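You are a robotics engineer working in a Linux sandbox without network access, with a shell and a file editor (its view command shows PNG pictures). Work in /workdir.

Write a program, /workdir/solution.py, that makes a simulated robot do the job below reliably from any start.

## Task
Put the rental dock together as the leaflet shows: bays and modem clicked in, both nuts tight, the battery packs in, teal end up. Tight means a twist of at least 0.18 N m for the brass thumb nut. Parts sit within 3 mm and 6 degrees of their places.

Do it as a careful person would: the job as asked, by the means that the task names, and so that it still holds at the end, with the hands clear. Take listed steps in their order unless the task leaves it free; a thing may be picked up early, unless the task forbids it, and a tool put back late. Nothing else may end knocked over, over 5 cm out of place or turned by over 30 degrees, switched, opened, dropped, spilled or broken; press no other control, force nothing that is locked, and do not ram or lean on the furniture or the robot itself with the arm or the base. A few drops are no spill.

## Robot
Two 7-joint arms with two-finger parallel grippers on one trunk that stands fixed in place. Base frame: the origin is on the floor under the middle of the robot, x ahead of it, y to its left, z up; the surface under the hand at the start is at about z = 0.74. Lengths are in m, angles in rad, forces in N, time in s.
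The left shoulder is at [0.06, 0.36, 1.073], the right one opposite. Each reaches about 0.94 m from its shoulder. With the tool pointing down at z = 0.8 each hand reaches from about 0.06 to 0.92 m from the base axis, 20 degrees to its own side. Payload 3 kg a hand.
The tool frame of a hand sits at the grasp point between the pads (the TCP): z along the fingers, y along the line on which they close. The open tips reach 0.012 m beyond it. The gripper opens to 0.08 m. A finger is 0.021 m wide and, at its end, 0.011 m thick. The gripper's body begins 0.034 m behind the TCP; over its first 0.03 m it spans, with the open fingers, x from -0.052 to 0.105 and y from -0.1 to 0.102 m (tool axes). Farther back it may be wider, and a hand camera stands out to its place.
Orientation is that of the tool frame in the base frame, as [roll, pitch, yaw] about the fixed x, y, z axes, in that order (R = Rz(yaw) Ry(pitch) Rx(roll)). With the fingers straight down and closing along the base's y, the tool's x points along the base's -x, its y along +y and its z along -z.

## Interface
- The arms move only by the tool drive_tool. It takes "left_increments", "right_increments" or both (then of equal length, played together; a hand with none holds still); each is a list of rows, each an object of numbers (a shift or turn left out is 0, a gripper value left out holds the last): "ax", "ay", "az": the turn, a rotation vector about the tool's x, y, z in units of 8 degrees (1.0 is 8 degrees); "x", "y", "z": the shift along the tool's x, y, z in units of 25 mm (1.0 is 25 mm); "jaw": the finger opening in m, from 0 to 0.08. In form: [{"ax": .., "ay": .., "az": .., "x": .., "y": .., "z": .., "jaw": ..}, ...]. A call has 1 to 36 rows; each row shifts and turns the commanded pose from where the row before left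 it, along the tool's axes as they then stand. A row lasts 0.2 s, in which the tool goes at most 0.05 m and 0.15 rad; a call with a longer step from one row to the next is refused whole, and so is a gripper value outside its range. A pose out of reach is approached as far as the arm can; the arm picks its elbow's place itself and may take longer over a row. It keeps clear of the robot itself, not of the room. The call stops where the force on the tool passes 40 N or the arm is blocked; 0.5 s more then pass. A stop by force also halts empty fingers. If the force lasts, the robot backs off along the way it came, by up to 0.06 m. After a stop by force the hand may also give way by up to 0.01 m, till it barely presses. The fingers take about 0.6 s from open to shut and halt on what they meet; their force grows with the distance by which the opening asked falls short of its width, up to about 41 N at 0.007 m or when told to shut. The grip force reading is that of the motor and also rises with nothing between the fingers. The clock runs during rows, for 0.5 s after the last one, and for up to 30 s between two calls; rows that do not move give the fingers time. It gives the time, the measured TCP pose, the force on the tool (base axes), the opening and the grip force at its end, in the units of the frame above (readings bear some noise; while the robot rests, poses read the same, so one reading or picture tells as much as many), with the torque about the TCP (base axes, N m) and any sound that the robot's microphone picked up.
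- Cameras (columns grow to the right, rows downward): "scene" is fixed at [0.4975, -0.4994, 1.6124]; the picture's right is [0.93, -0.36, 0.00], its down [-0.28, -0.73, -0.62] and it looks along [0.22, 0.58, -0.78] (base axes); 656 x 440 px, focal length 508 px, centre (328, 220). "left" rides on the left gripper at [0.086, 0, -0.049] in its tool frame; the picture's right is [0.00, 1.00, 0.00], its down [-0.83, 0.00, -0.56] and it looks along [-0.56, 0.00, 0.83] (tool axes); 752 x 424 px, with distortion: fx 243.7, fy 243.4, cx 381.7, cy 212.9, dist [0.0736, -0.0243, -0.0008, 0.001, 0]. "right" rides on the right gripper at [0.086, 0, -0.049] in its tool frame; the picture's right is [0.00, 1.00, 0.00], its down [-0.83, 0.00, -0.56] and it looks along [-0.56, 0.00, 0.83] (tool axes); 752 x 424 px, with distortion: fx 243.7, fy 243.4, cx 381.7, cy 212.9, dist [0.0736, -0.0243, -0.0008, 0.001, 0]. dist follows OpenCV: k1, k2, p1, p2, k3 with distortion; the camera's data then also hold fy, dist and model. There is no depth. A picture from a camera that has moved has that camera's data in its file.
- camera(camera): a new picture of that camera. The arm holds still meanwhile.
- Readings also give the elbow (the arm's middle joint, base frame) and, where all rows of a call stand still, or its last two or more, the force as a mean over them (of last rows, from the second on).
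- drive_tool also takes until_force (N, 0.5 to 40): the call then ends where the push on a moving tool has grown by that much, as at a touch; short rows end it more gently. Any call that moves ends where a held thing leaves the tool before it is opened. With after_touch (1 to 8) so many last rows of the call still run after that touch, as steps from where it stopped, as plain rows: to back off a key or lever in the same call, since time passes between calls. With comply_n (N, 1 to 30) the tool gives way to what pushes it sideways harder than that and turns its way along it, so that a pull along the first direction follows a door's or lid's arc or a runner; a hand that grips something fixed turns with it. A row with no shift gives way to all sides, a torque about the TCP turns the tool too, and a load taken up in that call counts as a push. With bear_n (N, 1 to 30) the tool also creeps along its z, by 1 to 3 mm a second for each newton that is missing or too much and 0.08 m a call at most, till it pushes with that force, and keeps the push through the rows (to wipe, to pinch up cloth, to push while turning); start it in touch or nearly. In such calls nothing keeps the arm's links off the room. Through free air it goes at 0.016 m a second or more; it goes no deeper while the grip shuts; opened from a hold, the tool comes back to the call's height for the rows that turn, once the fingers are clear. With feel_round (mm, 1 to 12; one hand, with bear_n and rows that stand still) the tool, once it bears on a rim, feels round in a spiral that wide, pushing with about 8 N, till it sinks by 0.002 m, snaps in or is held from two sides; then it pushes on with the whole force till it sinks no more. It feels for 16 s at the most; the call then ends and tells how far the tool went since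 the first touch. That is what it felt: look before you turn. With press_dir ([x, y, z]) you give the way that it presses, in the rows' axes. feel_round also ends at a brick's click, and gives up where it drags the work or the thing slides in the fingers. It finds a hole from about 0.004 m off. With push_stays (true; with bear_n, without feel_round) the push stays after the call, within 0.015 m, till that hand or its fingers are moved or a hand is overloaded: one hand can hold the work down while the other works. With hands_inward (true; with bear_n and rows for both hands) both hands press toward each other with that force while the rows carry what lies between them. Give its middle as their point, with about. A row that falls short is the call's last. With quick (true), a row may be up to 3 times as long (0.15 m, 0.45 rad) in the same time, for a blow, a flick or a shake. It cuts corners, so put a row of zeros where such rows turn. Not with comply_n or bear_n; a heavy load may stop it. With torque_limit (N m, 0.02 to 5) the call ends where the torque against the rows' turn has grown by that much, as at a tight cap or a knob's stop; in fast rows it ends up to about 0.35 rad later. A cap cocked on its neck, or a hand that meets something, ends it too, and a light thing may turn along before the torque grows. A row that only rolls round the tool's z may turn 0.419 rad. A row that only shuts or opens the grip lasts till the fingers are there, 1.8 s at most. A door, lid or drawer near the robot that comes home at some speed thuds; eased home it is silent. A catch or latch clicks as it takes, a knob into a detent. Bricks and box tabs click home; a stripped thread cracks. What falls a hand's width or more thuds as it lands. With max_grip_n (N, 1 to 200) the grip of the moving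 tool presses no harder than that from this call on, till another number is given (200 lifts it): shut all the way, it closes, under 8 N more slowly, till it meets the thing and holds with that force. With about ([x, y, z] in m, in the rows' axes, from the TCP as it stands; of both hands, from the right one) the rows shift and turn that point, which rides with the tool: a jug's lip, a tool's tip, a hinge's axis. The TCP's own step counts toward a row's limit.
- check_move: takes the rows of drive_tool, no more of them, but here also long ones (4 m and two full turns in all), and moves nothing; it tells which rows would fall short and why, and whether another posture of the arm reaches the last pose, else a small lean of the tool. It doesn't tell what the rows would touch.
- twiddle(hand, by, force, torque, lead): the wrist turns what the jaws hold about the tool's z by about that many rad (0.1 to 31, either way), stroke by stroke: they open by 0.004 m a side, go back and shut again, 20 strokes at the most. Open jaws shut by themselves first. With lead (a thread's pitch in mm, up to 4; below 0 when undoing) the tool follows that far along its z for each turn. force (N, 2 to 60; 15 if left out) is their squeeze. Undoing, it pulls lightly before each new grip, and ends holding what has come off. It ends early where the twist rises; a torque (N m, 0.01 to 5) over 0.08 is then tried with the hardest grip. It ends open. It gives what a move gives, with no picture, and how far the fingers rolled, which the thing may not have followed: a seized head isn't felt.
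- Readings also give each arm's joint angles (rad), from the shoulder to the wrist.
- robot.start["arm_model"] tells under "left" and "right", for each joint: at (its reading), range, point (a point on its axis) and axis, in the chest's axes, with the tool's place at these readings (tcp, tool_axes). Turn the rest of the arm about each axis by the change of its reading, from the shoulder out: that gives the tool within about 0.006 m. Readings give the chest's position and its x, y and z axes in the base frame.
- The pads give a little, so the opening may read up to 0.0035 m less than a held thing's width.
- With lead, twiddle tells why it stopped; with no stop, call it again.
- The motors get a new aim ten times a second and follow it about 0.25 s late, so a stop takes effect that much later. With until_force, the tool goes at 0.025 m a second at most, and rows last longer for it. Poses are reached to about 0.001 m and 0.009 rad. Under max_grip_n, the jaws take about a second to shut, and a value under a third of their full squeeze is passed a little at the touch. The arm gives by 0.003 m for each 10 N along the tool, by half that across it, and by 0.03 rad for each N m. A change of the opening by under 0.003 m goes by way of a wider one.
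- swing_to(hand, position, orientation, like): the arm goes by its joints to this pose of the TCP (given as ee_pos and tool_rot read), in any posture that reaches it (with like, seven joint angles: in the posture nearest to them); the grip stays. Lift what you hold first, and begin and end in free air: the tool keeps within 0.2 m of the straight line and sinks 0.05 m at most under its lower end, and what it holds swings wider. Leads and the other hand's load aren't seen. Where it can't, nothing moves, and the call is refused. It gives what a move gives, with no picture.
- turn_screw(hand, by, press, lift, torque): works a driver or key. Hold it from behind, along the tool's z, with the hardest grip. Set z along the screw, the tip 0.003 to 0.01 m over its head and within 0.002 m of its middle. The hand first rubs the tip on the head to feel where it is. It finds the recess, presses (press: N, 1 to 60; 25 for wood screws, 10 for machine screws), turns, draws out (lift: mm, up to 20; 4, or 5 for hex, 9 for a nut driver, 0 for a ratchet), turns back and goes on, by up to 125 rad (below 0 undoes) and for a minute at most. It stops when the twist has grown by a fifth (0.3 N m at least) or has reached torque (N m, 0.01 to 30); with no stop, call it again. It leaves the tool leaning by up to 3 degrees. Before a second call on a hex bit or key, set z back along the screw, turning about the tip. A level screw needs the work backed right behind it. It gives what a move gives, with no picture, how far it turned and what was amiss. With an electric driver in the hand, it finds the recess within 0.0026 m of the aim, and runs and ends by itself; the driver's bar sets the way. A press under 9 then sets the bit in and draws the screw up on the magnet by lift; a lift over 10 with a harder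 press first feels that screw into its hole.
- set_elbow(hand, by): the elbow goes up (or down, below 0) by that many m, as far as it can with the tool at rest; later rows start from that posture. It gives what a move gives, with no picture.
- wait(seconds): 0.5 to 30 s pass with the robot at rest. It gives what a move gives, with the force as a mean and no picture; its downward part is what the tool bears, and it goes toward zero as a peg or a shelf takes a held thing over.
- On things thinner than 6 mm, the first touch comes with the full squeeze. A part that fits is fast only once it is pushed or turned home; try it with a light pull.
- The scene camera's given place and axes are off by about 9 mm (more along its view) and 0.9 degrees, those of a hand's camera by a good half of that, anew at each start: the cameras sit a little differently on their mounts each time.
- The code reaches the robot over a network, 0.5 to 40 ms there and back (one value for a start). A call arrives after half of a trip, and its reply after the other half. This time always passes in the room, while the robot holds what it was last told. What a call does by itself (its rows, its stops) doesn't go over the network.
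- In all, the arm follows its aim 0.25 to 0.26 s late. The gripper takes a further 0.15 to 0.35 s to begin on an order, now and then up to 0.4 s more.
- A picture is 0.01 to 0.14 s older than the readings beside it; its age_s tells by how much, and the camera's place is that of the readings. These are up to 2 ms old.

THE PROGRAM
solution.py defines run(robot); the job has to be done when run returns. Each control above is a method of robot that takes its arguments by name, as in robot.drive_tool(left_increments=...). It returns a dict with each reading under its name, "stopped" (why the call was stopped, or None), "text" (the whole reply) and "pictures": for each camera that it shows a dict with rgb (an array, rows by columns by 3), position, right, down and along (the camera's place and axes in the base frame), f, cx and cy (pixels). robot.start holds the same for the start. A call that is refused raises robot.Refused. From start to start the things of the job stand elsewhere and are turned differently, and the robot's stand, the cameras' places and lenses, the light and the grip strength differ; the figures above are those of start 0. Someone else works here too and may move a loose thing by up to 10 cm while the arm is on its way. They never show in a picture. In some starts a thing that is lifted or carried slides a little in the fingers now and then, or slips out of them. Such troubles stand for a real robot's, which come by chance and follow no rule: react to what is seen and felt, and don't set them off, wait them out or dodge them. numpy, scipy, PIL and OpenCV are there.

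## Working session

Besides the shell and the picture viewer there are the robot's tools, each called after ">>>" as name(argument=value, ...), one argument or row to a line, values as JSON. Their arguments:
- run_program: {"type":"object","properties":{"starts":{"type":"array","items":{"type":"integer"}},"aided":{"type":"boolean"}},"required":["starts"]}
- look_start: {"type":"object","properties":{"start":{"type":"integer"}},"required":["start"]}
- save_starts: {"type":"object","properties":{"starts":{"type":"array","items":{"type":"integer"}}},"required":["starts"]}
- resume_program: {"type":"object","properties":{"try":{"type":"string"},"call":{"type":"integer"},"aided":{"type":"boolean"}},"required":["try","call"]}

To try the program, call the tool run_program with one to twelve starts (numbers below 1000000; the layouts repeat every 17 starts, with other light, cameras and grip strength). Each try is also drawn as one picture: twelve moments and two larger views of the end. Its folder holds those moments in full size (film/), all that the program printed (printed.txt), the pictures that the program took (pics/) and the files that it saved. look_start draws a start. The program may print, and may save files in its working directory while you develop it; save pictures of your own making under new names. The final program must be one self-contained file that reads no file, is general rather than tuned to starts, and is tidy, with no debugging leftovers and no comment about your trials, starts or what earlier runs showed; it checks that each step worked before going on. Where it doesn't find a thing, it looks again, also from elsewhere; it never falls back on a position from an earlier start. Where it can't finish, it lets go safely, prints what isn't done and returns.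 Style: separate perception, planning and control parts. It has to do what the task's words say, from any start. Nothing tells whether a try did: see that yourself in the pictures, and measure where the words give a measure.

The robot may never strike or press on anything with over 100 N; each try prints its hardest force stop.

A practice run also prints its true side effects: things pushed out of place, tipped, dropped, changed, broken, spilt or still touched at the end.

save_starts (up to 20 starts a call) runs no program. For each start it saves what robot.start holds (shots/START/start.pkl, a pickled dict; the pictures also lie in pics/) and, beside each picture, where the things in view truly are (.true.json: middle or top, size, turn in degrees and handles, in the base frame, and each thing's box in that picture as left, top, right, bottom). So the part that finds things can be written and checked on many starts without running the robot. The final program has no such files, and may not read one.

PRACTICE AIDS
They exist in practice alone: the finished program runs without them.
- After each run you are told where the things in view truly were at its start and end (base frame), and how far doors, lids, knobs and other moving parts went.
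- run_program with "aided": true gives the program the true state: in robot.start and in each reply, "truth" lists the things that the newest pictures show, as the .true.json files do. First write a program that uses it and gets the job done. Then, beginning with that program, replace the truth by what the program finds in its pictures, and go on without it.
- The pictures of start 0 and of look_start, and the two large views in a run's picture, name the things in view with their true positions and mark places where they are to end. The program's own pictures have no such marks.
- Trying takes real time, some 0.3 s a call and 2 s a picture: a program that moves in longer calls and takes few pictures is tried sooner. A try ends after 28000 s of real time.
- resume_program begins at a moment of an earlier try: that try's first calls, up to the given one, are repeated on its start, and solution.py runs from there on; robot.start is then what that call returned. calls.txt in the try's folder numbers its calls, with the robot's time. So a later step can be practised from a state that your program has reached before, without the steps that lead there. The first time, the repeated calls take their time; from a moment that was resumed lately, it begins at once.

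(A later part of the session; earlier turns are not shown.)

```bash
cd /workdir && cat src/30_planning.py
```

```text
# ======================================================================================
# Planning: which hand takes a part how, where it may rest on the way, and the paths.
# ======================================================================================

SHOULDERS = {"left": np.array([0.06, 0.36, 1.073]), "right": np.array([0.06, -0.36, 1.073])}
DOWN = np.diag([-1.0, 1, -1, 1])
PARKING = {side: shift([0.38, np.sign(shoulder[1]) * 0.5, 1.08]) @ DOWN for side, shoulder in SHOULDERS.items()}
YAW_RANGE = 2.86  # to either side of the wrist's middle
CAMERA_PLACE, CAMERA_AXIS = np.array([0.086, 0, -0.049]), np.array([-0.56, 0, 0.828])
HOVER = 0.09
STROKE_STEP = 0.14


def hanging(tool):
    """The tool's frame, turned about the line on which the fingers close till its z points down."""
    return tool @ turn(Y * np.arctan2(-tool[2, 0], -tool[2, 2]))


def backed_off(tool, distance):
    """A tool pose moved upward without moving along the line on which the fingers close."""
    return shift(hanging(tool)[:3, 2] * -distance) @ tool


def middle_yaw(side, positions):
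    """The hand's yaw at which its last joint is in the middle of its range."""
    away = positions - SHOULDERS[side]
    return np.arctan2(away[..., 1], away[..., 0]) - np.sign(SHOULDERS[side][1]) * np.pi / 4


def hand_yaw(side, poses):
    middle = middle_yaw(side, poses[..., :3, 3])
    yaw = np.arctan2(-poses[..., 1, 0] - poses[..., 0, 1], poses[..., 1, 1] - poses[..., 0, 0])
    return middle + wrap(yaw - middle)


def lean(poses):
    return np.arccos(np.clip(-poses[..., 2, 2], -1, 1))


def reach_left(side, poses):
    """How much farther the arm could stretch at these poses of its tool."""
    axis = poses[..., :3, 2]
    wrist = poses[..., :3, 3] - 0.207 * axis - SHOULDERS[side]
    along = dot(wrist, axis)
    return 0.719 - np.hypot(along, np.linalg.norm(wrist - along[..., None] * axis, axis=-1) - 0.088)


def strain(side, poses):
    """A cost of tool poses that grows with lean and near the arm's limits; infinite beyond them."""
    reach = np.minimum(reach_left(side, poses), reach_left(side, raised(poses, HOVER)))
    yaw = YAW_RANGE - abs(hand_yaw(side, poses) - middle_yaw(side, poses[..., :3, 3]))
    cost = lean(poses) ** 2 + 0.3 * np.maximum(1 - reach / 0.025, 0) ** 2 + 0.3 * np.maximum(1 - yaw / 0.5, 0) ** 2
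    return np.where((reach > 0.003) & (yaw > 0.08), cost, np.inf)


def between(side, start, end, step, turn_step, ramp=1):
    """Poses along a straight move that keeps the wrist in its range, slow at both ends for ramp rows."""
    first, last = (np.r_[pose[:3, 3], unit(np.cross(pose[:3, 2], Z)) * lean(pose), hand_yaw(side, pose)]
                   for pose in (start, end))
    change = last - first
    length = max(np.linalg.norm(change[:3]) / step, (np.linalg.norm(change[3:6]) + abs(change[6])) / turn_step)
    speeds = np.zeros(0)
    while speeds.sum() <= length:
        ranks = np.arange(1, len(speeds) + 2)
        speeds = np.minimum(np.minimum(ranks, ranks[::-1]) / ramp, 1)
    states = first + change * (np.cumsum(speeds) / speeds.sum())[:, None]
    return [shift(state[:3]) @ turn(state[3:6]) @ turn(Z * state[6]) @ DOWN for state in states]


def within(shape, points, margin):
    """Which points lie in the boxes round a shape's solids."""
    inside = ((points > shape.low - margin) & (points < shape.high + margin)).all(-1)
    near = points[inside][:, None]
    inside[inside] = ((near > shape.lows - margin) & (near < shape.highs + margin)).all(2).any(1)
    return inside


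def leading_points(shape, spacing, balls=()):
    """Points on the front and the sides of a piece of the gripper."""
    ball = BALL_RADIUS * unit(surface(Shape(box("hand", ORIGIN, (20, 20), -10, 10)), 2 * MM))
    points = np.vstack([surface(shape, spacing), *(middle + ball for middle in balls)])
    buried = within(shape, points + Z * 0.2 * MM, -0.1 * MM)
    for middle in balls:
        buried |= np.linalg.norm(points - middle, axis=1) < BALL_RADIUS - 0.1 * MM
    return points[~buried]


HAND_POINTS = leading_points(HAND, 10 * MM, HAND_BALLS)
FINGER_POINTS = np.array([point - Y * MM for point in leading_points(finger_shape(2 * MM), 5 * MM) if point[1] > 0])


def finger_points(opening):
    return np.vstack([(FINGER_POINTS + Y * opening / 2) * (1, side, 1) for side in (-1, 1)])


def keep_clear(poses, points, blocked, free):
    """Strikes from free the poses that carry any of the points to where they are blocked; few are tried first."""
    for subset in (points[::37], points):
        chosen = np.flatnonzero(free)
        for chunk in np.array_split(chosen, len(chosen) * len(subset) // 100000 + 1) if len(chosen) else ():
            placed = poses[chunk, :3, :3].astype(np.float32) @ subset.T.astype(np.float32)
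            placed += poses[chunk, :3, 3:]
            free[chunk] = ~blocked(placed.transpose(0, 2, 1)).any(1)


def hand_fits(tools, openings, blocks_fingers, blocks_body=None):
    free = np.ones(len(tools), bool)
    for side in (-1, 1):
        fingers = tools.copy()
        fingers[:, :, 3] += side * tools[:, :, 1] * np.reshape(openings, (-1, 1)) / 2
        keep_clear(fingers, FINGER_POINTS * (1, side, 1), blocks_fingers, free)
    if blocks_body:
        keep_clear(tools, HAND_POINTS, blocks_body, free)
    return free


def has_room(terrain, tools, openings, body=True):
    """At which poses the hand is clear of the terrain, and so on the way straight down to them."""
    return hand_fits(tools, openings, lambda points: terrain.gaps(points, terrain.narrow) < 0.4 * MM,
                     body and (lambda points: terrain.gaps(points, terrain.wide) < 4 * MM))


# Where a part can be held: the axis along which the fingers close, the point between
# their tips, the width there, and a cost that puts the better holds first.
HOLDS = {
    BAY: [(Y, (0, 0, 44), 23.4, 0), (Y, (22, 0, 42), 23.4, 0.6), (Y, (29, 0, 25), 23.4, 0.9), (Y, (0, 0, 6), 23.4, 0.9),
          (X, (0, 0, 44), 70.2, 0.5), (X, (0, 0, 33), 70.2, 0.6), (X, (0, 0, 12), 70.2, 0.9),
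          (Z, (0, 3, 25), 50, 1), (Z, (26, 3, 25), 50, 1.1)],
    MODEM: [(axis, (0, 0, height), width, cost + extra) for axis, width, cost in ((Y, 30, 0), (X, 14, 0.1))
            for height, extra in ((25, 0), (20, 0.3), (15, 0.7))] + [(Z, (0, 0, 15.5), 31, 1)],
    NUT: [(Y, (0, 0, 10.5), 26, 0), (Y, (0, 0, 12.5), 26, 0.25), (Y, (0, 0, 8.5), 26, 0.5), (Z, (0, 0, 8), 16, 1)],
    COVER: [(Y, (48.1, 0, 18), 71, 0), (X, (48.1, 0, 18), 18, 1.2)]
    + [(Y, (x, y, 3.5), 19.3, cost) for x, cost in ((6, 0.3), (-12, 0.7)) for y in (-22.5, 22.5)],
    SIGN: [(Y, (0, 0, 101), 56, 0), (Y, (0, 0, 80), 56, 0.4), (Y, (0, 0, 50), 56, 0.8), (Y, (0, 0, 15), 56, 1),
           (X, (0, 0, 101), 3.3, 0.3), (X, (0, 20, 100), 3.3, 0.7), (X, (0, 20, 55), 3.3, 1), (X, (0, 20, 10), 3.3, 1)],
    PACK: [(X, (0, 0, 110), 61.7, 0), (X, (0, 0, 90), 61.7, 0.4), (X, (0, 0, 60), 61.7, 0.6), (X, (0, 0, 25), 61.7, 1),
           (Y, (0, 0, 110), 14.6, 0.1), (Y, (22, 0, 105), 14.6, 0.7), (Y, (22, 0, 60), 14.6, 0.8),
           (Y, (0, 0, 10), 14.6, 1)],
}
# Where that point lies on the pads, as tool x and z, and a cost; the last ones are for the flat card.
BITES = [(0, 6, 0), (0, 3, 0.05), (0, 9.3, 0.15), (-6.5, 8.5, 0.5), (6.5, 8.5, 0.5),
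         (0, 11.3, 1), (-9.8, 11.3, 1.5), (9.8, 11.3, 1.5)]
SEATING_LEAN = {BAY: 0.42, MODEM: 0.42, NUT: 1.25, COVER: 0.85, SIGN: 0.95, PACK: 0.95}
RESTING_LEAN, MOST_SLOPE = 1.25, 0.65
WIDE_GAP, NARROW_GAP = 4 * MM, 2 * MM  # between each open finger and the part
RELAY_COST = 1.0

# A grasp's pose is that of the tool in the part's frame.
Grasp = namedtuple("Grasp", "pose width cost")
Transfer = namedtuple("Transfer", "side thing grasp opening goal final")


def opening_for(width, gap):
    return np.minimum(width + 2 * gap, WIDEST)


@lru_cache(None)
def grasps_of(part):
    """All grasps round each hold in which the open hand is clear of the part, as arrays."""
    grasps = []
    for (axis, anchor, width, cost), flip, pitch in product(HOLDS[part], (1, -1), np.arange(-31, 32) * 0.1):
        along = turn(axis * pitch)[:3, :3] @ (X if axis is Z else -Z)
        pose = shift(np.array(anchor) * MM)
        pose[:3, :3] = np.column_stack([np.cross(flip * axis, along), flip * axis, along])
        grasps += [Grasp(pose @ shift(np.array([-x, 0, -z]) * MM), width * MM, cost + extra)
                   for x, z, extra in BITES[:None if part is SIGN else 5]]
    poses, widths, costs = map(np.array, zip(*grasps))
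    fit = hand_fits(poses, opening_for(widths, WIDE_GAP), lambda points: within(part, points, 1.5 * MM),
                    lambda points: within(part, points, 3 * MM))
    return Grasp(poses[fit], widths[fit], costs[fit])


def alike(part, pose):
    """The poses that are the same to a part as the one given."""
    count = 11 if part.round else 2 if part.half_turn else 1
    return np.array([pose @ turn(Z * 2 * np.pi * k / count) for k in range(count)])


def resembling(tools, poses):
    """How many of the poses each tool pose is near to."""
    return sum((abs(tools - pose)[..., :3, :] < (0.25, 0.25, 0.25, 0.02)).all((-1, -2)) for pose in poses)


class Station:
    """A place of a part, with the cost of each grasp there: by hand, by pose alike and by grasp.

    Tool poses near the shunned ones cost more, and so does turning the sign's other face to the front."""

    def __init__(self, part, pose, terrain, grasps, shunned, most_lean=RESTING_LEAN):
        self.poses = alike(part, pose)
        tools = self.poses[:, None] @ grasps.pose
        usable = (lean(tools) < most_lean) & (abs(tools[..., 2, 1]) < MOST_SLOPE)
        widths = np.broadcast_to(grasps.width, usable.shape)
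        usable[usable] = has_room(terrain, tools[usable], opening_for(widths[usable], NARROW_GAP))
        tools = tools[usable]
        tight = ~has_room(terrain, tools, opening_for(widths[usable], WIDE_GAP), body=False)
        self.costs = np.full((len(SHOULDERS), *usable.shape), np.inf, np.float32)
        self.costs[:, usable] = [strain(side, tools) + tools[:, 2, 1] ** 2 + 0.25 * tight + 3 * resembling(tools, shunned)
                                 for side in SHOULDERS]
        self.costs[:, 1:] += part is SIGN

    def pose_for(self, hand, grasp):
        return self.poses[self.costs[hand, :, grasp].argmin()]


def resting_places(world, thing, terrain):
    """Poses in which a part can be put down: in a free stand, or on the roomiest spots of the board."""
    part, board = thing.shape, world.board
    places = [board.pose @ place for place in STANDS.get(part, ())]
    places = [place for place in places
              if not any(overlap(Thing(part, place), other) for other in world.loose if other is not thing)]
    bare, level, bulky = Terrain([board]), board.pose[2, 3], part is COVER
    room = cv2.distanceTransform((abs(terrain.exact - level - 7 * MM) < 8 * MM).astype(np.uint8), cv2.DIST_L2, 3) * MM
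    spots = apply(board.pose, np.array(list(product(range(-80, 260, 20), range(-320, 321, 20), [0]))) * MM)
    for stance in STANCES[part]:
        stance = stance @ shift(-part.middle)
        outside = apply(stance, surface(part.hull, 6 * MM))
        quarters = [(outside[:, :2] * signs > 0.1 * outside[:, :2].max(0)).all(1) for signs in product((-1, 1), repeat=2)]
        for yaw in np.arange(1 if part.round and tilt(stance) < 0.1 else 8) * np.pi / 4:
            points = spots[:, None] + apply(turn(Z * yaw), outside)
            ground = bare.under(points, bare.exact)
            top = ground.max(1)
            steady = np.all([(ground[:, quarter].max(1) > top - MM) for quarter in quarters], 0)
            free = terrain.under(points, terrain.wide).max(1) < top + MM
            low = (top > level - MM) & (top < level + MM + RAIL_HEIGHT * bulky)
            merit = np.minimum(terrain.under(points, room).min(1), 0.1) - 0.2 * spots[:, 0]
            merit = np.where(steady & free & low, merit - bulky * np.linalg.norm(spots - thing.middle, axis=1), -np.inf)
            for _ in range(20 if bulky else 5):
                best = merit.argmax()
                if np.isfinite(merit[best]):
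                    height = top[best] - apply(stance, part.corners)[:, 2].min()
                    places.append(shift(np.r_[spots[best, :2], height]) @ turn(Z * yaw) @ stance)
                merit[np.linalg.norm(spots - spots[best], axis=1) < (0.01 if bulky else 0.09)] = -np.inf
    return places


class Planner:
    """Finds the cheapest chains of transfers that bring a thing to a goal, or with none, to a resting place."""

    def __init__(self, world, thing, goal, shunned):
        self.world, self.thing, self.shunned = world, thing, shunned
        self.terrain, self.grasps = world.terrain(thing), grasps_of(thing.shape)
        self.start = self._station(thing.pose)
        self.goals = [] if goal is None else [self._station(goal, SEATING_LEAN[thing.shape])]
        self.relays = []

    def _station(self, pose, *most_lean):
        return Station(self.thing.shape, pose, self.terrain, self.grasps, self.shunned, *most_lean)

    def allow_relays(self):
        if np.isfinite(self.start.costs).any():
            self.relays = [self._station(pose) for pose in resting_places(self.world, self.thing, self.terrain)]

    def options(self, hand_costs):
        """The first transfers of chains, as (cost of the chain, planner, station, hand, grasp)."""
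        stations = self.goals + self.relays
        if not stations:
            return []
        costs = np.array([station.costs.min(1) for station in stations])
        onward = np.array([0.0] * len(self.goals) + [np.inf if self.goals else 0.0] * len(self.relays))
        for _ in range(3 * len(self.goals)):
            arrival = (costs + onward[:, None, None]).min(0) + self.grasps.cost
            onward[1:] = (costs[1:] + arrival).min((1, 2)) + RELAY_COST
        onward += [0.3 * np.linalg.norm((station.poses[0] - self.thing.pose)[:3, 3]) for station in stations]
        totals = costs + onward[:, None, None] + (self.start.costs.min(1) + self.grasps.cost + hand_costs[:, None])
        best = np.argsort(totals, axis=None)[:min(np.isfinite(totals).sum(), 3000)]
        return [(totals[index], self, stations[index[0]], *index[1:])
                for index in zip(*np.unravel_index(best, totals.shape))]

    def transfer(self, station, hand, index):
        start, pose, width = self.start.pose_for(hand, index), self.grasps.pose[index], self.grasps.width[index]
        spin, tool = inverse(self.thing.pose) @ start, start @ pose
        wide = has_room(self.terrain, tool[None], opening_for(width, WIDE_GAP), body=False)[0]
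        return Transfer(list(SHOULDERS)[hand], self.thing, Grasp(spin @ pose, width, self.grasps.cost[index]),
                        opening_for(width, WIDE_GAP if wide else NARROW_GAP),
                        station.pose_for(hand, index) @ inverse(spin), station in self.goals)


def plans(world, things, goal, hand_costs, shunned):
    """Transfers that bring one of the things toward a goal, best first; relays are weighed only where they may pay."""
    planners = [Planner(world, thing, goal, shunned) for thing in things]
    for most in (RELAY_COST + 0.6, np.inf):
        options = [option for planner in planners for option in planner.options(hand_costs) if option[0] < most]
        for _, planner, *choice in sorted(options, key=lambda option: option[0]):
            yield planner.transfer(*choice)
        for planner in planners if np.isfinite(most) else ():
            planner.allow_relays()


def set_downs(world, side, thing, grasp, shunned):
    """Where a thing that is held in a grasp can be put down, best first."""
    terrain, hand = world.terrain(thing), list(SHOULDERS).index(side)
    only = Grasp(*(np.array([field]) for field in grasp))
    stations = [Station(thing.shape, pose, terrain, only, shunned) for pose in resting_places(world, thing, terrain)]
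    stations = [station for station in stations if np.isfinite(station.costs[hand].min())]
    return [station.pose_for(hand, 0) for station in sorted(stations, key=lambda station: station.costs[hand].min())]


def route(world, side, start, end, load=None, hold=None):
    """The corners of the lowest safe way between two tool poses: up, across and down; none if there is no way.

    While a part is missing, the way keeps above all places where it might be."""
    if not world.board:
        return [end]
    terrain, floor = world.terrain(load), BOARD_LEVEL + (0.16 if world.missing() else 0.065)
    points = np.vstack([HAND_POINTS[::2], finger_points(WIDEST)[::5], finger_points(0)[::5],
                        *([apply(hold, load.shape.corners)] if load else [])])
    for height in np.arange(min(start[2, 3], end[2, 3]), 1.2, 0.01):
        first, last = (raised(pose, max(height - pose[2, 3], 0)) for pose in (start, end))
        swept = (apply(pose, points) for pose in [first, *between(side, first, last, 0.012, 0.08)])
        if all(cloud[:, 2].min() > floor and terrain.gaps(cloud, terrain.wide).min() > 0.012 for cloud in swept):
            return [first, last, end]
    return []


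def lifted_clear(side, pose, least_height):
    """A tool pose raised above all parts, and drawn toward the shoulder as far as the arm's reach asks."""
    pose = raised(pose, max(BOARD_LEVEL + 0.17 - apply(pose, HAND_POINTS)[:, 2].min(), least_height - pose[2, 3], 0))
    homeward = unit((SHOULDERS[side] - pose[:3, 3]) * (1, 1, 0))
    for _ in range(40):
        if reach_left(side, pose) < 0.02:
            pose = shift(homeward * 0.01) @ pose
    return pose


def viewpoint(side, target, yaw, slant, distance):
    """A tool pose, high above all parts, whose camera looks at a target from as near as the arm reaches."""
    rotation = turn(Z * yaw) @ turn(Y * (0.595 - slant)) @ DOWN
    pose = shift(target - apply(rotation, CAMERA_PLACE + CAMERA_AXIS * distance)) @ rotation
    return lifted_clear(side, pose, 0.94)


def strokes(terrain, seat, opening):
    """The ways to turn a nut on its seat, best first: each a hand and its poses through one clockwise stroke."""
    options, head = [], seat[:3, 3] + Z * 10.5 * MM
    for side, pitch in product(SHOULDERS, (0, -0.3, 0.3)):
        grip = turn(Y * pitch) @ DOWN @ shift(Z * -6 * MM)
        yaws = middle_yaw(side, head) + np.arange(YAW_RANGE - 0.3, 0.3 - YAW_RANGE, -STROKE_STEP)
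        poses = np.array([shift(head) @ turn(Z * yaw) @ grip for yaw in yaws])
        free = (reach_left(side, poses) > 0.015) & has_room(terrain, poses, opening)
        for ok, run in groupby(zip(poses, free), key=lambda pair: pair[1]):
            run = np.array([pose for pose, _ in run])
            spare = max(len(run) - 17, 0) // 2
            run = run[spare:len(run) - spare]
            if ok and len(run) > 3:
                merit = len(run) * STROKE_STEP - 1.5 * abs(pitch) + min(reach_left(side, run).min(), 0.1)
                options.append((merit, side, run))
    return [option[1:] for option in sorted(options, key=lambda option: -option[0])]
```

```bash
cd /workdir && cat src/40_control.py; cat dev/hook.py dev/drop.py
```

```text
# ======================================================================================
# Control: the arms.
# ======================================================================================

NUT_OPENING, NUT_TWIST = 0.034, 0.35


class Trouble(Exception):
    """Something did not go as planned; places tell where to look for what has changed."""

    def __init__(self, message, *places):
        super().__init__(message)
        self.places = list(places)


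class Slip(Trouble):
    """A part has left the fingers, through no fault of the plan."""


def rows_through(start, poses):
    """The rows of drive_tool that lead the tool from a pose through the others."""
    rows = []
    for before, after in zip([start, *poses], poses):
        step = np.r_[(inverse(before) @ after)[:3, 3] / 0.025, rotation_between(before, after) / np.radians(8)]
        rows.append(dict(zip(("x", "y", "z", "ax", "ay", "az"), map(float, step))))
    return rows


class Link:
    """The robot with its newest readings, and the number of clicks that it has heard."""

    def __init__(self, robot):
        self.robot, self.readings, self.clicks = robot, robot.start, 0

    def call(self, control, **arguments):
        try:
            self.readings = getattr(self.robot, control)(**arguments)
        except self.robot.Refused as refusal:
            raise Trouble(f"the robot refused {control}: {refusal}") from refusal
        self.clicks += any("snap" in line for line in self.readings["text"].splitlines() if "heard" in line)
        return self.readings


class Arm:
    """One arm. While it carries a thing, hold is the thing's pose in the tool frame."""

    MOST_ROWS = 36

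    def __init__(self, link, side):
        self.link, self.side, self.camera = link, side, Camera()
        self.load = self.hold = self.width = None

    def reading(self, name):
        return np.array(self.link.readings[f"{self.side}_{name}"])

    @property
    def pose(self):
        pose = shift(self.reading("ee_pos"))
        pose[:3, :3] = Rotation.from_euler("xyz", self.reading("tool_rot")).as_matrix()
        return pose

    @property
    def opening(self):
        return float(self.reading("width"))

    @property
    def holds_something(self):
        return self.load is not None and self.opening > self.width / 3

    def drive(self, rows, **options):
        """Plays rows; returns why they were stopped, if they were."""
        for first in range(0, len(rows), self.MOST_ROWS):
            reply = self.link.call("drive_tool", **{f"{self.side}_increments": rows[first:first + self.MOST_ROWS]},
                                   **options)
            self._mind_load()
            if reply["stopped"]:
                return reply["stopped"]
        return None

    def _mind_load(self):
        if self.load:
            self.load.pose = self.pose @ self.hold
            if not self.holds_something:
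                raise Slip(f"the {self.load.shape.name} slipped out of the fingers", self.load.middle)

    def _path(self, corners, step, turn_step, ramp):
        return [pose for start, end in zip([self.pose, *corners], corners) if not np.allclose(start, end)
                for pose in between(self.side, start, end, step, turn_step, ramp)]

    def can_follow(self, *legs):
        """Whether all these lists of corners are ways, and in reach one after the other."""
        if not all(len(leg) for leg in legs):
            return False
        rows = rows_through(self.pose, self._path([corner for leg in legs for corner in leg], 0.3, 1.0, 1)) or [{}]
        try:
            reply = self.link.robot.check_move(**{f"{self.side}_increments": rows})
        except self.link.robot.Refused:
            return False
        return "every row is in reach" in reply["text"]

    def glide(self, *corners, step=0.04):
        """Moves through free air in straight lines."""
        stopped = self.drive(rows_through(self.pose, self._path(corners, step, 0.14, 3)))
        if stopped or np.linalg.norm((self.pose - corners[-1])[:3, 3]) > 0.012:
            raise Trouble(f"the {self.side} arm did not get where it was sent ({stopped})")

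    def rise(self, height):
        """Draws the hand back and goes up to a height, as far as the arm can."""
        clear = backed_off(self.pose, 0.03)
        self.drive(rows_through(self.pose, self._path([clear, lifted_clear(self.side, clear, height)], 0.015, 0.1, 3)))

    def swing(self, pose):
        """Goes by the joints to a pose high up, in a posture like that of the start."""
        self.link.call("swing_to", hand=self.side, position=pose[:3, 3].tolist(),
                       orientation=Rotation.from_matrix(pose[:3, :3]).as_euler("xyz").tolist(),
                       like=list(self.link.robot.start[f"{self.side}_joint angles"]))

    def align(self, pose, point=(0, 0, 0), tolerance=0.25 * MM):
        """Comes to a pose in free air so that a point of the tool frame is exactly in its place."""
        for _ in range(4):
            miss = apply(pose, point) - apply(self.pose, point)
            angle = np.linalg.norm(rotation_between(self.pose, pose))
            if np.linalg.norm(miss[:2]) < tolerance and abs(miss[2]) < MM and angle < 0.012:
                return
            if self.feel(pose, 6, 5 * MM, 0.1):
                raise Trouble(f"the {self.side} hand touched something where it should be free", self.pose[:3, 3])

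    def feel(self, pose, force, step=MM, turn_step=0.02):
        """Moves to a pose unless the push grows by force on the way; returns whether it did."""
        return bool(self.drive(rows_through(self.pose, self._path([pose], step, turn_step, 1)), until_force=force))

    def feel_round(self, force):
        """Searches in a small spiral for the opening under the held part, and presses it in."""
        self.drive([{}] * 2, bear_n=force, feel_round=4, press_dir=(-self.pose[2, :3]).tolist())

    def wedge(self):
        """Turns the held card in its slot till it touches both walls, so that it cannot lean."""
        axis = shift(self.load.middle)
        poses = [axis @ turn(Z * angle) @ inverse(axis) @ self.pose for angle in np.linspace(0.003, 0.07, 22)]
        self.drive(rows_through(self.pose, poses), torque_limit=0.12)

    def grip(self, opening):
        self.drive([{"jaw": float(opening)}])

    def take(self, thing, grasp):
        """Shuts the fingers on a thing that lies between them."""
        self.grip(0)
        self.link.call("wait", seconds=0.5)
        if not max(grasp.width - 4.5 * MM, 0.3 * MM) < self.opening < grasp.width + 1.5 * MM:
            raise Trouble(f"the fingers did not close well on the {thing.shape.name}", thing.middle)
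        meant = thing.pose @ grasp.pose
        miss = np.r_[(inverse(self.pose) @ meant)[:3, 3], rotation_between(self.pose, meant)] * (1, 0, 1, 0, 1, 0)
        self.load, self.hold, self.width = thing, nudge(miss) @ inverse(grasp.pose), grasp.width

    def release(self):
        """Lets go in two stages, so as not to jolt the thing, and draws the hand back."""
        self.load = None
        for gap in (0.4 * MM, 2.2 * MM):
            self.grip(opening_for(self.width, gap))
        self.glide(backed_off(self.pose, 0.04), step=0.015)

    @property
    def twist(self):
        """The torque with which something resists a clockwise turn about the vertical."""
        return self.reading("ft_torque")[2]

    def screw(self, stroke, height):
        """Turns the nut between the open fingers down its thread, stroke by stroke; returns the twist reached."""
        back, seated = [], False
        for _ in range(int(1.6 * THREAD_LENGTH / THREAD_LEAD / STROKE_STEP / (len(stroke) - 1)) + 2):
            self.drive(back + [{"jaw": 0.0}])
            poses = [raised(pose, max(height - THREAD_LEAD * STROKE_STEP * k, 0)) for k, pose in enumerate(stroke)]
            if not seated:
                seated = bool(self.drive(rows_through(self.pose, poses[1:]), torque_limit=0.1))
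            while seated and self.twist < NUT_TWIST and hand_yaw(self.side, self.pose) > hand_yaw(self.side, poses[-1]):
                axis = shift(apply(poses[0], Z * 6 * MM))
                self.drive(rows_through(self.pose, [axis @ turn(Z * -0.05) @ inverse(axis) @ self.pose]))
            if self.twist >= NUT_TWIST:
                break
            turned = hand_yaw(self.side, poses[0]) - hand_yaw(self.side, self.pose)
            height, seated = max(height - THREAD_LEAD * turned, 0), False
            passed = [raised(pose, height) for pose in stroke[:int(abs(turned) / STROKE_STEP) + 1]]
            back = [{"jaw": NUT_OPENING}] + rows_through(self.pose, passed[::-1])
        return self.twist

    def view(self, picture):
        return View(picture, self.camera, [Thing(finger_shape(self.opening, 1.5), self.pose)])

    def look(self):
        """A picture, taken once the arm has come to rest."""
        for _ in range(4):
            before = self.pose
            self.link.call("wait", seconds=0.5)
            if abs(self.pose - before)[:3, 3].max() < 0.35 * MM and abs(self.pose - before).max() < 0.003:
                break
        self._mind_load()
        return self.view(self.link.robot.camera(camera=self.side)["pictures"][self.side])

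# ---------------- dev hook ----------------
import pickle as _pk, time as _tm, traceback as _tb, base64 as _b64
_S=dict(calls=0,pics=0,truth=[],job=None,log=[],views={},follows=[],states=[],t0=_tm.time())
_SH={'case':CASE,'cover':COVER,'bay':BAY,'modem':MODEM,'nut':NUT,'sign':SIGN,'pack':PACK,'board':BOARD}
_NM={v:k for k,v in _SH.items()}
def _log(*a):
    j=_S['job']; _S['log'].append('%4d %5.0f '%(_S['calls'],j.link.readings['clock'] if j else 0)+' '.join(str(x) for x in a))
def _f(v,n=1): return '('+' '.join('%.*f'%(n,x) for x in v)+')'
def _err(t):
    nm={'modem':'plug'}.get(_NM[t.shape],_NM[t.shape]); c=[x for x in _S['truth'] if x['name'].endswith(nm)]
    if not c: return ''
    x=min(c,key=lambda x:np.linalg.norm(np.array(x['centre'])-t.middle))
    dy=0 if t.shape.round else np.degrees(wrap(heading(t.pose)-np.radians(x['yaw']+90),np.pi if t.shape.half_turn else 2*np.pi))
    return 'err%s y%.0f tilt%.1f/%s'%(_f((t.middle-x['centre'])*1e3),dy,np.degrees(tilt(t.pose)),x['tilt'])
class _Robot:
    def __init__(s,r): s.r=r; s.start=r.start; s.Refused=r.Refused
    def __getattr__(s,n):
        def f(**k):
            try: rep=getattr(s.r,n)(**k)
            except s.r.Refused as e: _log('REFUSED',n,e); raise
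            _S['calls']+=1
            if n=='camera': _S['pics']+=1; _S['truth']=rep.get('truth',[])
            elif n=='check_move':
                if 'every row is in' not in rep['text']: _log('check',rep['text'][:200])
            else:
                h='left' if 'left_increments' in k else 'right'; heard=[l for l in rep['text'].split('\n') if 'heard' in l]
                if 'feel_round' in k: _log('   FEEL',[l for l in rep['text'].split('\n') if not l.startswith(('left_','right_','chest','clock'))])
                if rep['stopped'] or heard or k.get('until_force',6) not in (6,7) or 'bear_n' in k or k.get('torque_limit')==0.12: _log('  ',n[:5],h[0],' '.join('%s=%s'%(a[:5],b) for a,b in k.items() if 'incr' not in a and a!='press_dir'),_f(rep[h+'_ee_pos'],4),'F',_f(rep[h+'_wrist_force']),'T%.2f'%rep[h+'_ft_torque'][2],'w',rep[h+'_width'],(rep['stopped'] or '')[:130].replace('stopped in ','').split(';')[0].replace(' (left hand)','').replace(' (right hand)','').replace('the force on the tool changed by as much as was asked','touch'),*heard)
            return rep
        return f
def _wrap(cls,name,before=None,after=None):
    g=getattr(cls,name)
    def f(self,*a,**k):
        c=before(self,*a,**k) if before else None
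        try: r=g(self,*a,**k)
        except Trouble as e:
            if not getattr(e,'seen',0): _log('TROUBLE in',name,e); e.seen=1
            raise
        if after: after(self,r,c,*a,**k)
        return r
    setattr(cls,name,f)
def _snap(w): return dict(board=w.board.pose,case=w.case.pose,loose=[(_NM[t.shape],t.pose) for t in w.loose],built={k:(_NM[t.shape],t.pose) for k,t in w.built.items()})
def _view(s,v,c,pic):
    v.id=len(_S['views']); v.tool=s.pose
    _S['views'][v.id]=dict(side=s.side,pic=_S['pics'],data={k:x for k,x in pic.items() if k!='rgb'},tool=s.pose,opening=s.opening,gain=s.camera.gain,truth=_S['truth'])
_wrap(Arm,'view',after=_view)
def _fb(w,t,views,spread=None,frame=None,near=None): return dict(world=_snap(w),index=w.around().index(t),views=[v.id for v in views],spread=spread,frame=frame,before=t.pose,calls=_S['calls'])
def _fa(w,r,c,t,views,spread=None,frame=None,near=None):
    c.update(ok=r,after=t.pose); _S['follows'].append(c); g=[t,*w.built.values()] if t is w.case else [t]
    a=agreement(g,views,[o for o in w.around() if o not in g]); m=t.shape.middle
    _log('   follow#%d'%(len(_S['follows'])-1),_NM[t.shape],'held' if frame is not None else '','ok' if r else 'LOST','%.2f/%d'%(a[0]/max(a[1],1),a[1]),'d',_f((apply(t.pose,m)-apply(c['before'],m))*1e3),_f(np.degrees(rotation_between(c['before'],t.pose))),_err(t))
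_wrap(World,'follow',_fb,_fa)
def _sa(w,r,c,views):
    _S['follows'].append(dict(stock=True,world=c[1],views=[v.id for v in views]))
    _log('stock#%d'%(len(_S['follows'])-1),len(views),'views %.0fs'%(_tm.time()-c[0]),'missing',[p.name for p in w.missing()])
    tr=_S['truth']; _S['truth']=[x for v in views for x in _S['views'][v.id]['truth']]
    for t in [w.case]+w.loose:
        if t not in c[2]: _log('      ',_NM[t.shape],_f(t.middle,3),'%.2f'%share([t],views,w.around(t)),_err(t))
    _S['truth']=tr
_wrap(World,'take_stock',lambda w,v:(_tm.time(),_snap(w),list(w.loose)),_sa)
_wrap(World,'spot_case',lambda *a:_tm.time(),lambda w,r,c,v:_log('spot',r,r and _err(w.case),'%.0fs'%(_tm.time()-c)))
_wrap(World,'calibrate',None,lambda w,r,c,v,v2:_log('calib',r,_err(w.case),_f([share([w.case],[x for x in v if x.camera is a.camera],[]) for a in _S['job'].arms.values()],2)))
def _adv(j,step,*a):
    _S['step']=step
    _S['states'].append(dict(calls=_S['calls'],step=step.name,world=_snap(j.world),mounts={h:(a.camera.mount,a.camera.gain) for h,a in j.arms.items()},done=list(j.done))); _log('==',step.name,'state',len(_S['states'])-1,'real %.0f'%(_tm.time()-_S['t0']))
_wrap(Job,'advance',_adv)
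def _ch(j,t,c,step):
    a,b=t.thing.pose@t.grasp.pose,t.goal@t.grasp.pose; _log('plan',t.side,t.thing.shape.name,'direct' if t.final else 'RELAY to '+_f(t.goal[:3,3],3)+' t%.0f'%np.degrees(tilt(t.goal)),'from',_f(t.thing.middle,3),'t%.0f w%.0f o%.0f lean %.1f/%.1f yaw %.1f/%.1f'%(np.degrees(tilt(t.thing.pose)),t.grasp.width*1e3,t.opening*1e3,lean(a),lean(b),hand_yaw(t.side,a),hand_yaw(t.side,b)),'cost %.2f %.0fs'%(t.grasp.cost,_tm.time()-c))
_wrap(Job,'choose',lambda *a:_tm.time(),_ch)
_wrap(Job,'inspect',None,lambda j,r,c,a,t:_log('   inspect',_f((t.middle-apply(j.world.goal(_S['step']),t.shape.middle))*1e3),'tilt %.1f'%np.degrees(tilt(t.pose))))
_wrap(Arm,'take',None,lambda a,r,c,*x:_log('   took',a.opening,a.reading('grasp_force')))
_wrap(Arm,'screw',lambda a,s,h:_log('   screw',a.side,len(s),'lean %.1f h %.1f'%(lean(s[0]),h*1e3)),lambda a,r,c,*x:_log('   twist',r))
_wrap(Job,'hunt',lambda j:_log('hunt',*[_f(p,3) for p in j.suspects]))
for _n in ('approach','pick','lower','insert','set_down','tighten','free_hands','survey','review','leave'): _wrap(Job,_n)
_wrap(Job,'__init__',None,lambda j,r,c,robot:_S.update(job=j))
def _restore(w,s):
    w.board=Thing(BOARD,s['board']); w.case=Thing(CASE,s['case']); w.loose=[Thing(_SH[n],p) for n,p in s['loose']]; w.built={k:Thing(_SH[n],p) for k,(n,p) in s['built'].items()}
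_run=run
_RESUME=None; _STOP=None
def run(robot):
    global STEPS
    if _RESUME:
        st=_pk.loads(_b64.b64decode(_RESUME)); STEPS=[s for s in STEPS if s.name not in st['done']]; _S['calls']=st['calls']
        def survey(j):
            _restore(j.world,st['world'])
            for h,a in j.arms.items(): a.camera.mount,a.camera.gain=st['mounts'][h]
        Job.survey=survey
    if _STOP: Job.review=lambda j:None
    if _STOP: STEPS=STEPS[:[s.name for s in STEPS].index(_STOP)+1]
    try: _run(_Robot(robot))
    except Exception: _log(_tb.format_exc()); raise
    finally:
        _log('end real %.0f'%(_tm.time()-_S['t0']))
        open('dev.txt','w').write('\n'.join(_S['log'])+'\n')
        _pk.dump(dict(views=_S['views'],follows=_S['follows'],states=_S['states'],mounts={h:a.camera.mount for h,a in _S['job'].arms.items()}),open('dev.pkl','wb'))

# ---- injected drops (practice only) ----
_D=dict(left=None,rng=None,count={})
_PROB={'bay':0.6,'modem':0.9,'cover':0.9,'nut':0.7,'sign':0.9,'pack':0.7}
_take,_drive=Arm.take,Arm.drive
def _t(a,thing,grasp):
    _take(a,thing,grasp)
    if _D['rng'] is None: _D['rng']=np.random.default_rng(int(np.asarray(a.link.robot.start['pictures']['scene']['rgb'],float).sum())%100000+_SEED)
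    n=_S['step'].name; _D['left']=None
    if n not in _D['count'] and _D['rng'].random()<_PROB[thing.shape.name]: _D['left']=int(_D['rng'].integers(5,34))
    _D['count'][n]=1
def _d(a,rows,**o):
    if a.load and _D['left'] is not None:
        lift=o.get('until_force')==7
        k=0 if o and not lift else _D['left']
        if k<len(rows) and k<36:
            _D['left']=None; rows=[dict(r) for r in rows[:36]]
            if o and not lift: rows=[{}]
            rows[k]['jaw']=float(min(a.opening+0.006,0.08)); _log('INJECT drop at row',k,'of',len(rows),'lift' if lift else 'hover' if o else 'travel',_f(a.load.middle,3))
            _drive(a,rows+[{}]*3,**o); return _drive(a,[{'jaw':0.0}])
        _D['left']-=len(rows)
    return _drive(a,rows,**o)
Arm.take,Arm.drive=_t,_d
Job.tighten=lambda j,step:None
_co=Job.carry_out
def _c(j,step):
    try: _co(j,step)
    except Trouble as e:
        _log('GAVE UP',step.name)
        if step.part in (BAY,COVER): raise
        j.free_hands()
        bad=[t for t in j.world.loose if t.shape is step.part and tilt(t.pose)>0.2]
        KIT[step.part]-=(step.part in j.world.missing())
Job.carry_out=_c
Job.review=lambda j:None
_SEED=0
```

```bash
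cd /workdir && cat src/50_job.py
```

```text
# ======================================================================================
# The job.
# ======================================================================================

# Views as (target's place and height in millimetres from the case, the hand's yaw, the camera's slant).
# Yaws are those of the left hand; the right hand mirrors them.
RING = [((23, 19, 30), 0.7, 0.3), ((30, 0, 30), 0, 0.75), ((19, -23, 30), -0.9, 0.2),
        ((0, -30, 30), -1.6, 0.65), ((-26, -15, 30), -2.6, 0.45)]
ZONES = {
    "left": [((80, 300, 10), -1.3, 0.5), ((-60, 120, 10), -0.5, 0.15), ((190, 220, 10), 0, 0.6),
             ((30, 280, 10), 0.6, 0.45)],
    "right": [((200, 0, 10), -1.3, 0.5), ((-70, -60, 10), -0.3, 0.15), ((70, -250, 50), 0.5, 0.5)],
}
CLOSE_UPS = [(0.5, 0.25), (-0.7, 0.5), (-2.0, 0.35)]
ATTEMPTS = 12
TOLERANCE = 2.4 * MM


class Job:
    def __init__(self, robot):
        self.link, self.world = Link(robot), World()
        self.arms = {side: Arm(self.link, side) for side in SHOULDERS}
        self.done, self.clicked = [], []
        self.shunned = []  # tool poses that have failed in the present step
        self.suspects = []  # places where something may have changed
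        self.hunts = 0

    # ---- Getting about -----------------------------------------------------------------

    def is_parked(self, side):
        return abs(self.arms[side].pose - PARKING[side]).max() < 0.03

    def park(self, side):
        arm = self.arms[side]
        if not self.is_parked(side):
            corners = self.way(arm, PARKING[side])
            if arm.can_follow(corners):
                arm.glide(*corners)
            else:
                arm.rise(PARKING[side][2, 3])
                arm.swing(PARKING[side])

    def use(self, side):
        """That arm, with the other one out of its way."""
        self.park("left" if side == "right" else "right")
        return self.arms[side]

    def way(self, arm, pose):
        return route(self.world, arm.side, arm.pose, pose, arm.load, arm.hold)

    def travel(self, arm, pose):
        """Goes up, across and down to a pose; once things have gone astray, it feels its way down."""
        corners = self.way(arm, pose)
        if not corners:
            raise Trouble(f"there is no free way for the {arm.side} arm")
        arm.glide(*corners[:-1 if self.hunts else None])
        if self.hunts and arm.feel(pose, 6, 5 * MM, 0.1):
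            raise Trouble(f"the {arm.side} hand touched something on its way down", pose[:3, 3])

    # ---- Looking -----------------------------------------------------------------------

    def look_from(self, side, sights):
        """Pictures of (target, yaw, slant) sights by one hand, leaving out those that it cannot reach."""
        arm, views = self.use(side), []
        arm.grip(WIDEST)
        for target, yaw, slant in sights:
            yaw *= np.sign(SHOULDERS[side][1])
            corners = self.way(arm, viewpoint(side, np.array(target), yaw, slant, 0.23))
            if arm.can_follow(corners):
                arm.glide(*corners)
                views.append(arm.look())
        return views

    def on_board(self, sights):
        return [(apply(self.world.board.pose, np.array(place) * MM), yaw, slant) for place, yaw, slant in sights]

    def find_case(self, attempt):
        world = self.world
        views = [] if attempt else [arm.view(self.link.robot.start["pictures"][side])
                                    for side, arm in self.arms.items()]
        for side, y in (("left", 0.12 - 0.06 * attempt), ("right", -0.12)):
            views += self.look_from(side, [((0.68, y, 0.86), -0.5 * attempt, 0.35)])
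            if world.spot_case(views):
                return views
        raise Trouble("the case is nowhere to be seen")

    def survey(self):
        """Finds the case, calibrates the hand cameras on it and finds all parts."""
        for attempt in range(3):
            wide, ring = self.find_case(attempt), []
            for side in SHOULDERS:
                ring += self.look_from(side, self.on_board(RING))
                wide += self.look_from(side, self.on_board(ZONES[side]))
            if self.world.calibrate(ring, wide):
                self.world.expect_in_stands()
                self.world.take_stock(wide + ring[1::2])
                return
        raise Trouble("the pictures of the case do not fit together")

    def hunt(self):
        """Finds anew what lies where there was trouble, then looks all over the board until nothing is missing.

        Each hunt looks from elsewhere."""
        world, views, rounds, veer = self.world, [], [], 0.5 * np.sin(2.4 * self.hunts)
        self.hunts += 1
        while self.suspects:
            place = np.r_[self.suspects[0][:2], BOARD_LEVEL]
            self.suspects = [other for other in self.suspects if np.linalg.norm((other - place)[:2]) > 0.03]
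            for thing in [thing for thing in world.loose if np.linalg.norm((thing.middle - place)[:2]) < 0.035]:
                world.forget(thing)
            side = min(SHOULDERS, key=lambda side: np.linalg.norm(place - SHOULDERS[side]))
            rounds.append((side, [(place, *angles) for angles in CLOSE_UPS]))
        for side, sights in rounds + [(side, self.on_board(ZONES[side] + RING[::2])) for side in SHOULDERS]:
            views += self.look_from(side, [(target, yaw + veer, slant) for target, yaw, slant in sights])
            if views:
                world.take_stock(views)
            if not world.missing():
                return

    def check_load(self, arm, views):
        """Sees how the part sits in the fingers; its weight may pivot it the more, the farther out it hangs."""
        frame = hanging(arm.pose)
        lever = abs(apply(inverse(frame), arm.load.middle)[0])
        seen = self.world.follow(arm.load, views, (SLIDING + np.r_[0, 0, 0, 0, lever, 0], PIVOTING), frame)
        arm.hold = inverse(arm.pose) @ arm.load.pose
        return seen

    def check_dock(self, views):
        if not self.world.follow(self.world.case, views):
            raise Trouble("the dock is not where it was", self.world.case.middle)

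    # ---- Handling ----------------------------------------------------------------------

    @contextmanager
    def shunning(self, pose):
        """Makes later plans avoid a tool pose if there is trouble on the way to it."""
        try:
            yield
        except Trouble as trouble:
            self.shunned += [] if isinstance(trouble, Slip) else [pose]
            raise

    def first_feasible(self, transfers):
        """The first of the transfers that its arm can carry out, if any."""
        refused = {side: [] for side in SHOULDERS}
        for transfer in transfers:
            side, thing, grasp = transfer[:3]
            pick, place = ends = np.array([thing.pose, transfer.goal]) @ grasp.pose
            if np.any(resembling(ends, refused[side])):
                continue
            arm = self.use(side)
            fetch = self.way(arm, backed_off(pick, HOVER)), [pick]
            if arm.can_follow(*fetch, route(self.world, side, pick, place, thing, inverse(grasp.pose))):
                return transfer
            refused[side].append(place if arm.can_follow(*fetch) else pick)
            self.shunned.append(refused[side][-1])
        return None

    def choose(self, step):
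        """The best transfer toward a step; what lies on the dock goes first, and a neighbour in the way is moved."""
        world = self.world
        hand_costs = np.array([0.1 * self.is_parked(side) for side in SHOULDERS])
        things = [thing for thing in world.loose if thing.shape is step.part]
        strays = [thing for thing in world.loose if world.on_dock(thing)]
        neighbours = [other for other in world.loose if other.shape not in STANDS and other.shape is not step.part
                      and any(np.linalg.norm(other.middle - thing.middle) < 0.13 for thing in things)]
        for movers, goal in (([thing for thing in strays if thing not in things], None),
                             ([thing for thing in strays if thing in things], world.goal(step)),
                             ([thing for thing in things if thing not in strays], world.goal(step)),
                             (neighbours, None)):
            transfer = self.first_feasible(plans(world, movers, goal, hand_costs, self.shunned))
            if transfer:
                return transfer
        raise Trouble(f"no hand can get at a {step.part.name}", *(thing.middle for thing in things[:1]))

    def approach(self, arm, thing, tool):
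        """Brings the hand to just above a pose in a thing's frame, looking twice whether all is as planned."""
        world, planned, views = self.world, thing.pose @ tool, []
        self.travel(arm, backed_off(planned, HOVER))
        for height in (0.03, 0.027):
            views.append(arm.look())
            near = [other for other in world.loose if np.linalg.norm(other.middle - thing.middle) < 0.15]
            if not world.follow(thing, views) or len(views) == 1 and world.drop_absent(views, near):
                raise Trouble(f"something has changed round the {thing.shape.name}", thing.middle)
            if abs(thing.pose @ tool - planned)[:3, 3].max() > 6 * MM:
                raise Trouble(f"the {thing.shape.name} has moved", thing.middle)
            arm.align(backed_off(thing.pose @ tool, height), tolerance=0.6 * MM)

    def pick(self, arm, transfer):
        """Takes a thing and lifts it. Fingers that are to end just above the ground feel for it."""
        thing, grasp = transfer.thing, transfer.grasp
        arm.grip(transfer.opening)
        self.approach(arm, thing, grasp.pose)
        pose = thing.pose @ grasp.pose
        with self.shunning(pose):
            skims = apply(pose, finger_points(transfer.opening))[:, 2].min() < thing.bottom + 1.5 * MM
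            touched = arm.feel(backed_off(pose, 4 * MM * skims), 4, 2.5 * MM)
            if touched or skims and arm.feel(backed_off(pose, -2 * MM), 2.5, 0.5 * MM):
                if np.linalg.norm((arm.pose - pose)[:3, 3]) > 2.5 * MM:
                    raise Trouble(f"the hand touched something on its way to the {thing.shape.name}", thing.middle)
                arm.glide(backed_off(arm.pose, 0.5 * MM))
            arm.take(thing, grasp)
            if arm.feel(raised(pose, 0.04), 7, 5 * MM) or not self.check_load(arm, [arm.look()]):
                arm.feel(pose, 10, 2 * MM)
                arm.release()
                raise Trouble(f"the {thing.shape.name} does not come up with the hand as it should", thing.middle)

    def lower(self, arm, base, goal, entry, inside, push=0):
        """Lowers the held part to a goal on the board or the case, and presses it home if it is to click.

        It meets the first rim at the height entry and is past all rims below the height inside."""
        place, clicks = inverse(base.pose) @ goal, self.link.clicks

        def above(height):
            return raised(base.pose @ place, height) @ inverse(arm.hold)

        def height():
            return arm.pose[2, 3] - above(0)[2, 3]

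        def check():
            views = [arm.look()]
            self.check_load(arm, views)
            if base is self.world.case:
                self.check_dock(views)

        with self.shunning(above(0)):
            self.travel(arm, above(entry + 0.025))
            for _ in range(3):
                check()
                arm.align(above(entry + 9 * MM), arm.hold[:3, 3], 0.6 * MM)
                check()
                arm.align(above(entry + 4 * MM), arm.hold[:3, 3])
                arm.feel(above(-3 * MM), 4)
                for _ in range(2):
                    if height() > inside:
                        arm.feel_round(max(push, 8))
                if push and height() < inside:
                    arm.feel(raised(arm.pose, -0.015), push)
                if self.link.clicks > clicks if push else height() < inside:
                    return
                arm.glide(raised(arm.pose, entry + 0.02 - height()), step=0.01)
            raise Trouble(f"the {arm.load.shape.name} does not go into its place", goal[:3, 3])

    def set_down(self, arm, goal):
        """Puts the held part on the board or into a stand."""
        thing, bare = arm.load, Terrain([self.world.board])
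        rim = -bare.gaps(apply(goal, thing.shape.skin), bare.wide).min()
        self.lower(arm, self.world.board, goal, max(rim, 0), 12 * MM)
        arm.release()
        thing.pose = goal

    def insert(self, arm, step, goal):
        """Puts the held part into its place in the dock and looks how it sits."""
        thing = arm.load
        self.lower(arm, self.world.case, goal, step.entry, step.inside, step.push)
        if step.push:
            self.clicked.append(step.name)
        if step.part is SIGN:
            arm.wedge()
        arm.release()
        thing.pose = raised(thing.pose, (goal - thing.pose)[2, 3] * (step.part is not NUT))
        self.inspect(arm, thing)

    def inspect(self, arm, thing):
        """Fits a part in the dock to a new picture."""
        views = [arm.look()]
        self.check_dock(views)
        if not self.world.follow(thing, views, [SEATED * (1, 1, 4 if thing.shape is NUT else 1, 1, 1, 1)], thing.pose):
            raise Trouble(f"the {thing.shape.name} is not seen in its place", thing.middle)

    def tighten(self, step):
        """Runs a nut that sits on its stud down and twists it tight."""
        world, nut = self.world, self.world.built[step.name]
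        height = np.clip(nut.pose[2, 3] - world.goal(step)[2, 3], 0, THREAD_LENGTH)
        for side, stroke in strokes(world.terrain(nut), world.goal(step), NUT_OPENING):
            arm = self.use(side)
            corners = self.way(arm, raised(stroke[0], height + 0.025))
            if arm.can_follow(corners, stroke[::4], stroke[-1:]):
                break
        else:
            raise Trouble(f"no hand can turn {step.name}")
        arm.grip(NUT_OPENING)
        self.travel(arm, corners[-1])
        seat = world.goal(step)
        self.check_dock([arm.look()])
        stroke = shift((world.goal(step) - seat)[:3, 3]) @ stroke
        arm.align(raised(stroke[0], height + 0.022))
        if arm.feel(raised(stroke[0], height), 5, 2.5 * MM):
            raise Trouble(f"the hand touched something on its way to {step.name}", nut.middle)
        twist = arm.screw(stroke, height)
        arm.grip(NUT_OPENING)
        arm.glide(raised(arm.pose, 0.04), step=0.015)
        nut.pose = world.goal(step)
        self.inspect(arm, nut)
        if twist < NUT_TWIST or nut.pose[2, 3] > world.goal(step)[2, 3] + 2 * MM:
            raise Trouble(f"{step.name} is not tight", nut.middle)

    # ---- The steps ---------------------------------------------------------------------

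    def is_placed(self, step):
        """Whether a step's part sits in its place; one that has clicked in is taken as it is."""
        if step.push and step.name not in self.clicked:
            return False
        return self.world.adopt(step, TOLERANCE * (3 if step.push else 1.5 if step.part is NUT else 1))

    def advance(self, step):
        """Works toward a step by one transfer; tells whether the step is done."""
        for other in STEPS:
            if other.part is step.part and other.name not in self.done:
                self.is_placed(other)
        if not self.is_placed(step):
            if step.name in self.clicked:
                raise Trouble(f"the {step.name} has clicked but is not seen in its place", self.world.goal(step)[:3, 3])
            transfer = self.choose(step)
            arm = self.arms[transfer.side]
            self.pick(arm, transfer)
            if transfer.final:
                self.insert(arm, step, transfer.goal)
            else:
                self.set_down(arm, transfer.goal)
            return False
        if step.part is NUT:
            self.tighten(step)
        return True

    def let_go(self, arm):
        """Lowers what a hand still holds till it touches, lets go of it and takes the hand up."""
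        if arm.holds_something:
            arm.feel(raised(arm.pose, -0.2), 3, 3 * MM)
            arm.release()
        arm.load = None
        if arm.pose[2, 3] < 0.93:
            arm.grip(opening_for(arm.opening, 2.2 * MM))
            arm.rise(0.94)

    def free_hands(self):
        """Puts down what a hand still holds; what was last in a hand has to be found anew."""
        for arm in self.arms.values():
            thing = arm.load
            if arm.holds_something:
                grasp = Grasp(inverse(arm.hold), arm.width, 0)
                for goal in set_downs(self.world, arm.side, thing, grasp, self.shunned):
                    if arm.can_follow(self.way(arm, goal @ grasp.pose)):
                        self.set_down(arm, goal)
                        break
            self.let_go(arm)
            if thing:
                self.suspects.append(thing.middle)

    def carry_out(self, step):
        """Works at a step until it is done, looking round anew after each trouble."""
        troubled, self.shunned = False, []
        for _ in range(ATTEMPTS):
            try:
                if troubled or self.world.missing():
                    self.free_hands()
                    self.hunt()
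                    troubled = False
                if self.advance(step):
                    return
            except Trouble as trouble:
                print(f"{step.name}: {trouble}")
                troubled = True
                self.suspects += trouble.places
                self.world.doubt(step)
        raise Trouble(f"the {step.name} could not be fitted")

    def review(self):
        """Looks at the finished dock from all round and puts right what sits in it loosely and has shifted."""
        world = self.world
        views = self.look_from("right", self.on_board(RING[::2]))
        self.check_dock(views)
        steps = [step for step in STEPS if step.host]
        for step in steps:
            world.doubt(step)
            if not world.follow(world.loose[-1], views, [SEATED], world.loose[-1].pose):
                world.loose.pop()
            if not self.is_placed(step):
                self.done.remove(step.name)

    def work(self):
        self.survey()
        for first_pass in (True, False):
            for step in STEPS:
                if step.name not in self.done:
                    self.carry_out(step)
                    self.done.append(step.name)
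            if first_pass:
                self.review()

    def leave(self):
        for arm in self.arms.values():
            self.let_go(arm)
        for side in SHOULDERS:
            self.park(side)


def run(robot):
    job = Job(robot)
    for stage in (job.work, job.free_hands, job.leave):
        try:
            stage()
        except Trouble as trouble:
            print(f"Stopped: {trouble}")
    undone = [step.name for step in STEPS if step.name not in job.done]
    print("Not done: " + ", ".join(undone) if undone else "The dock is put together.")
```

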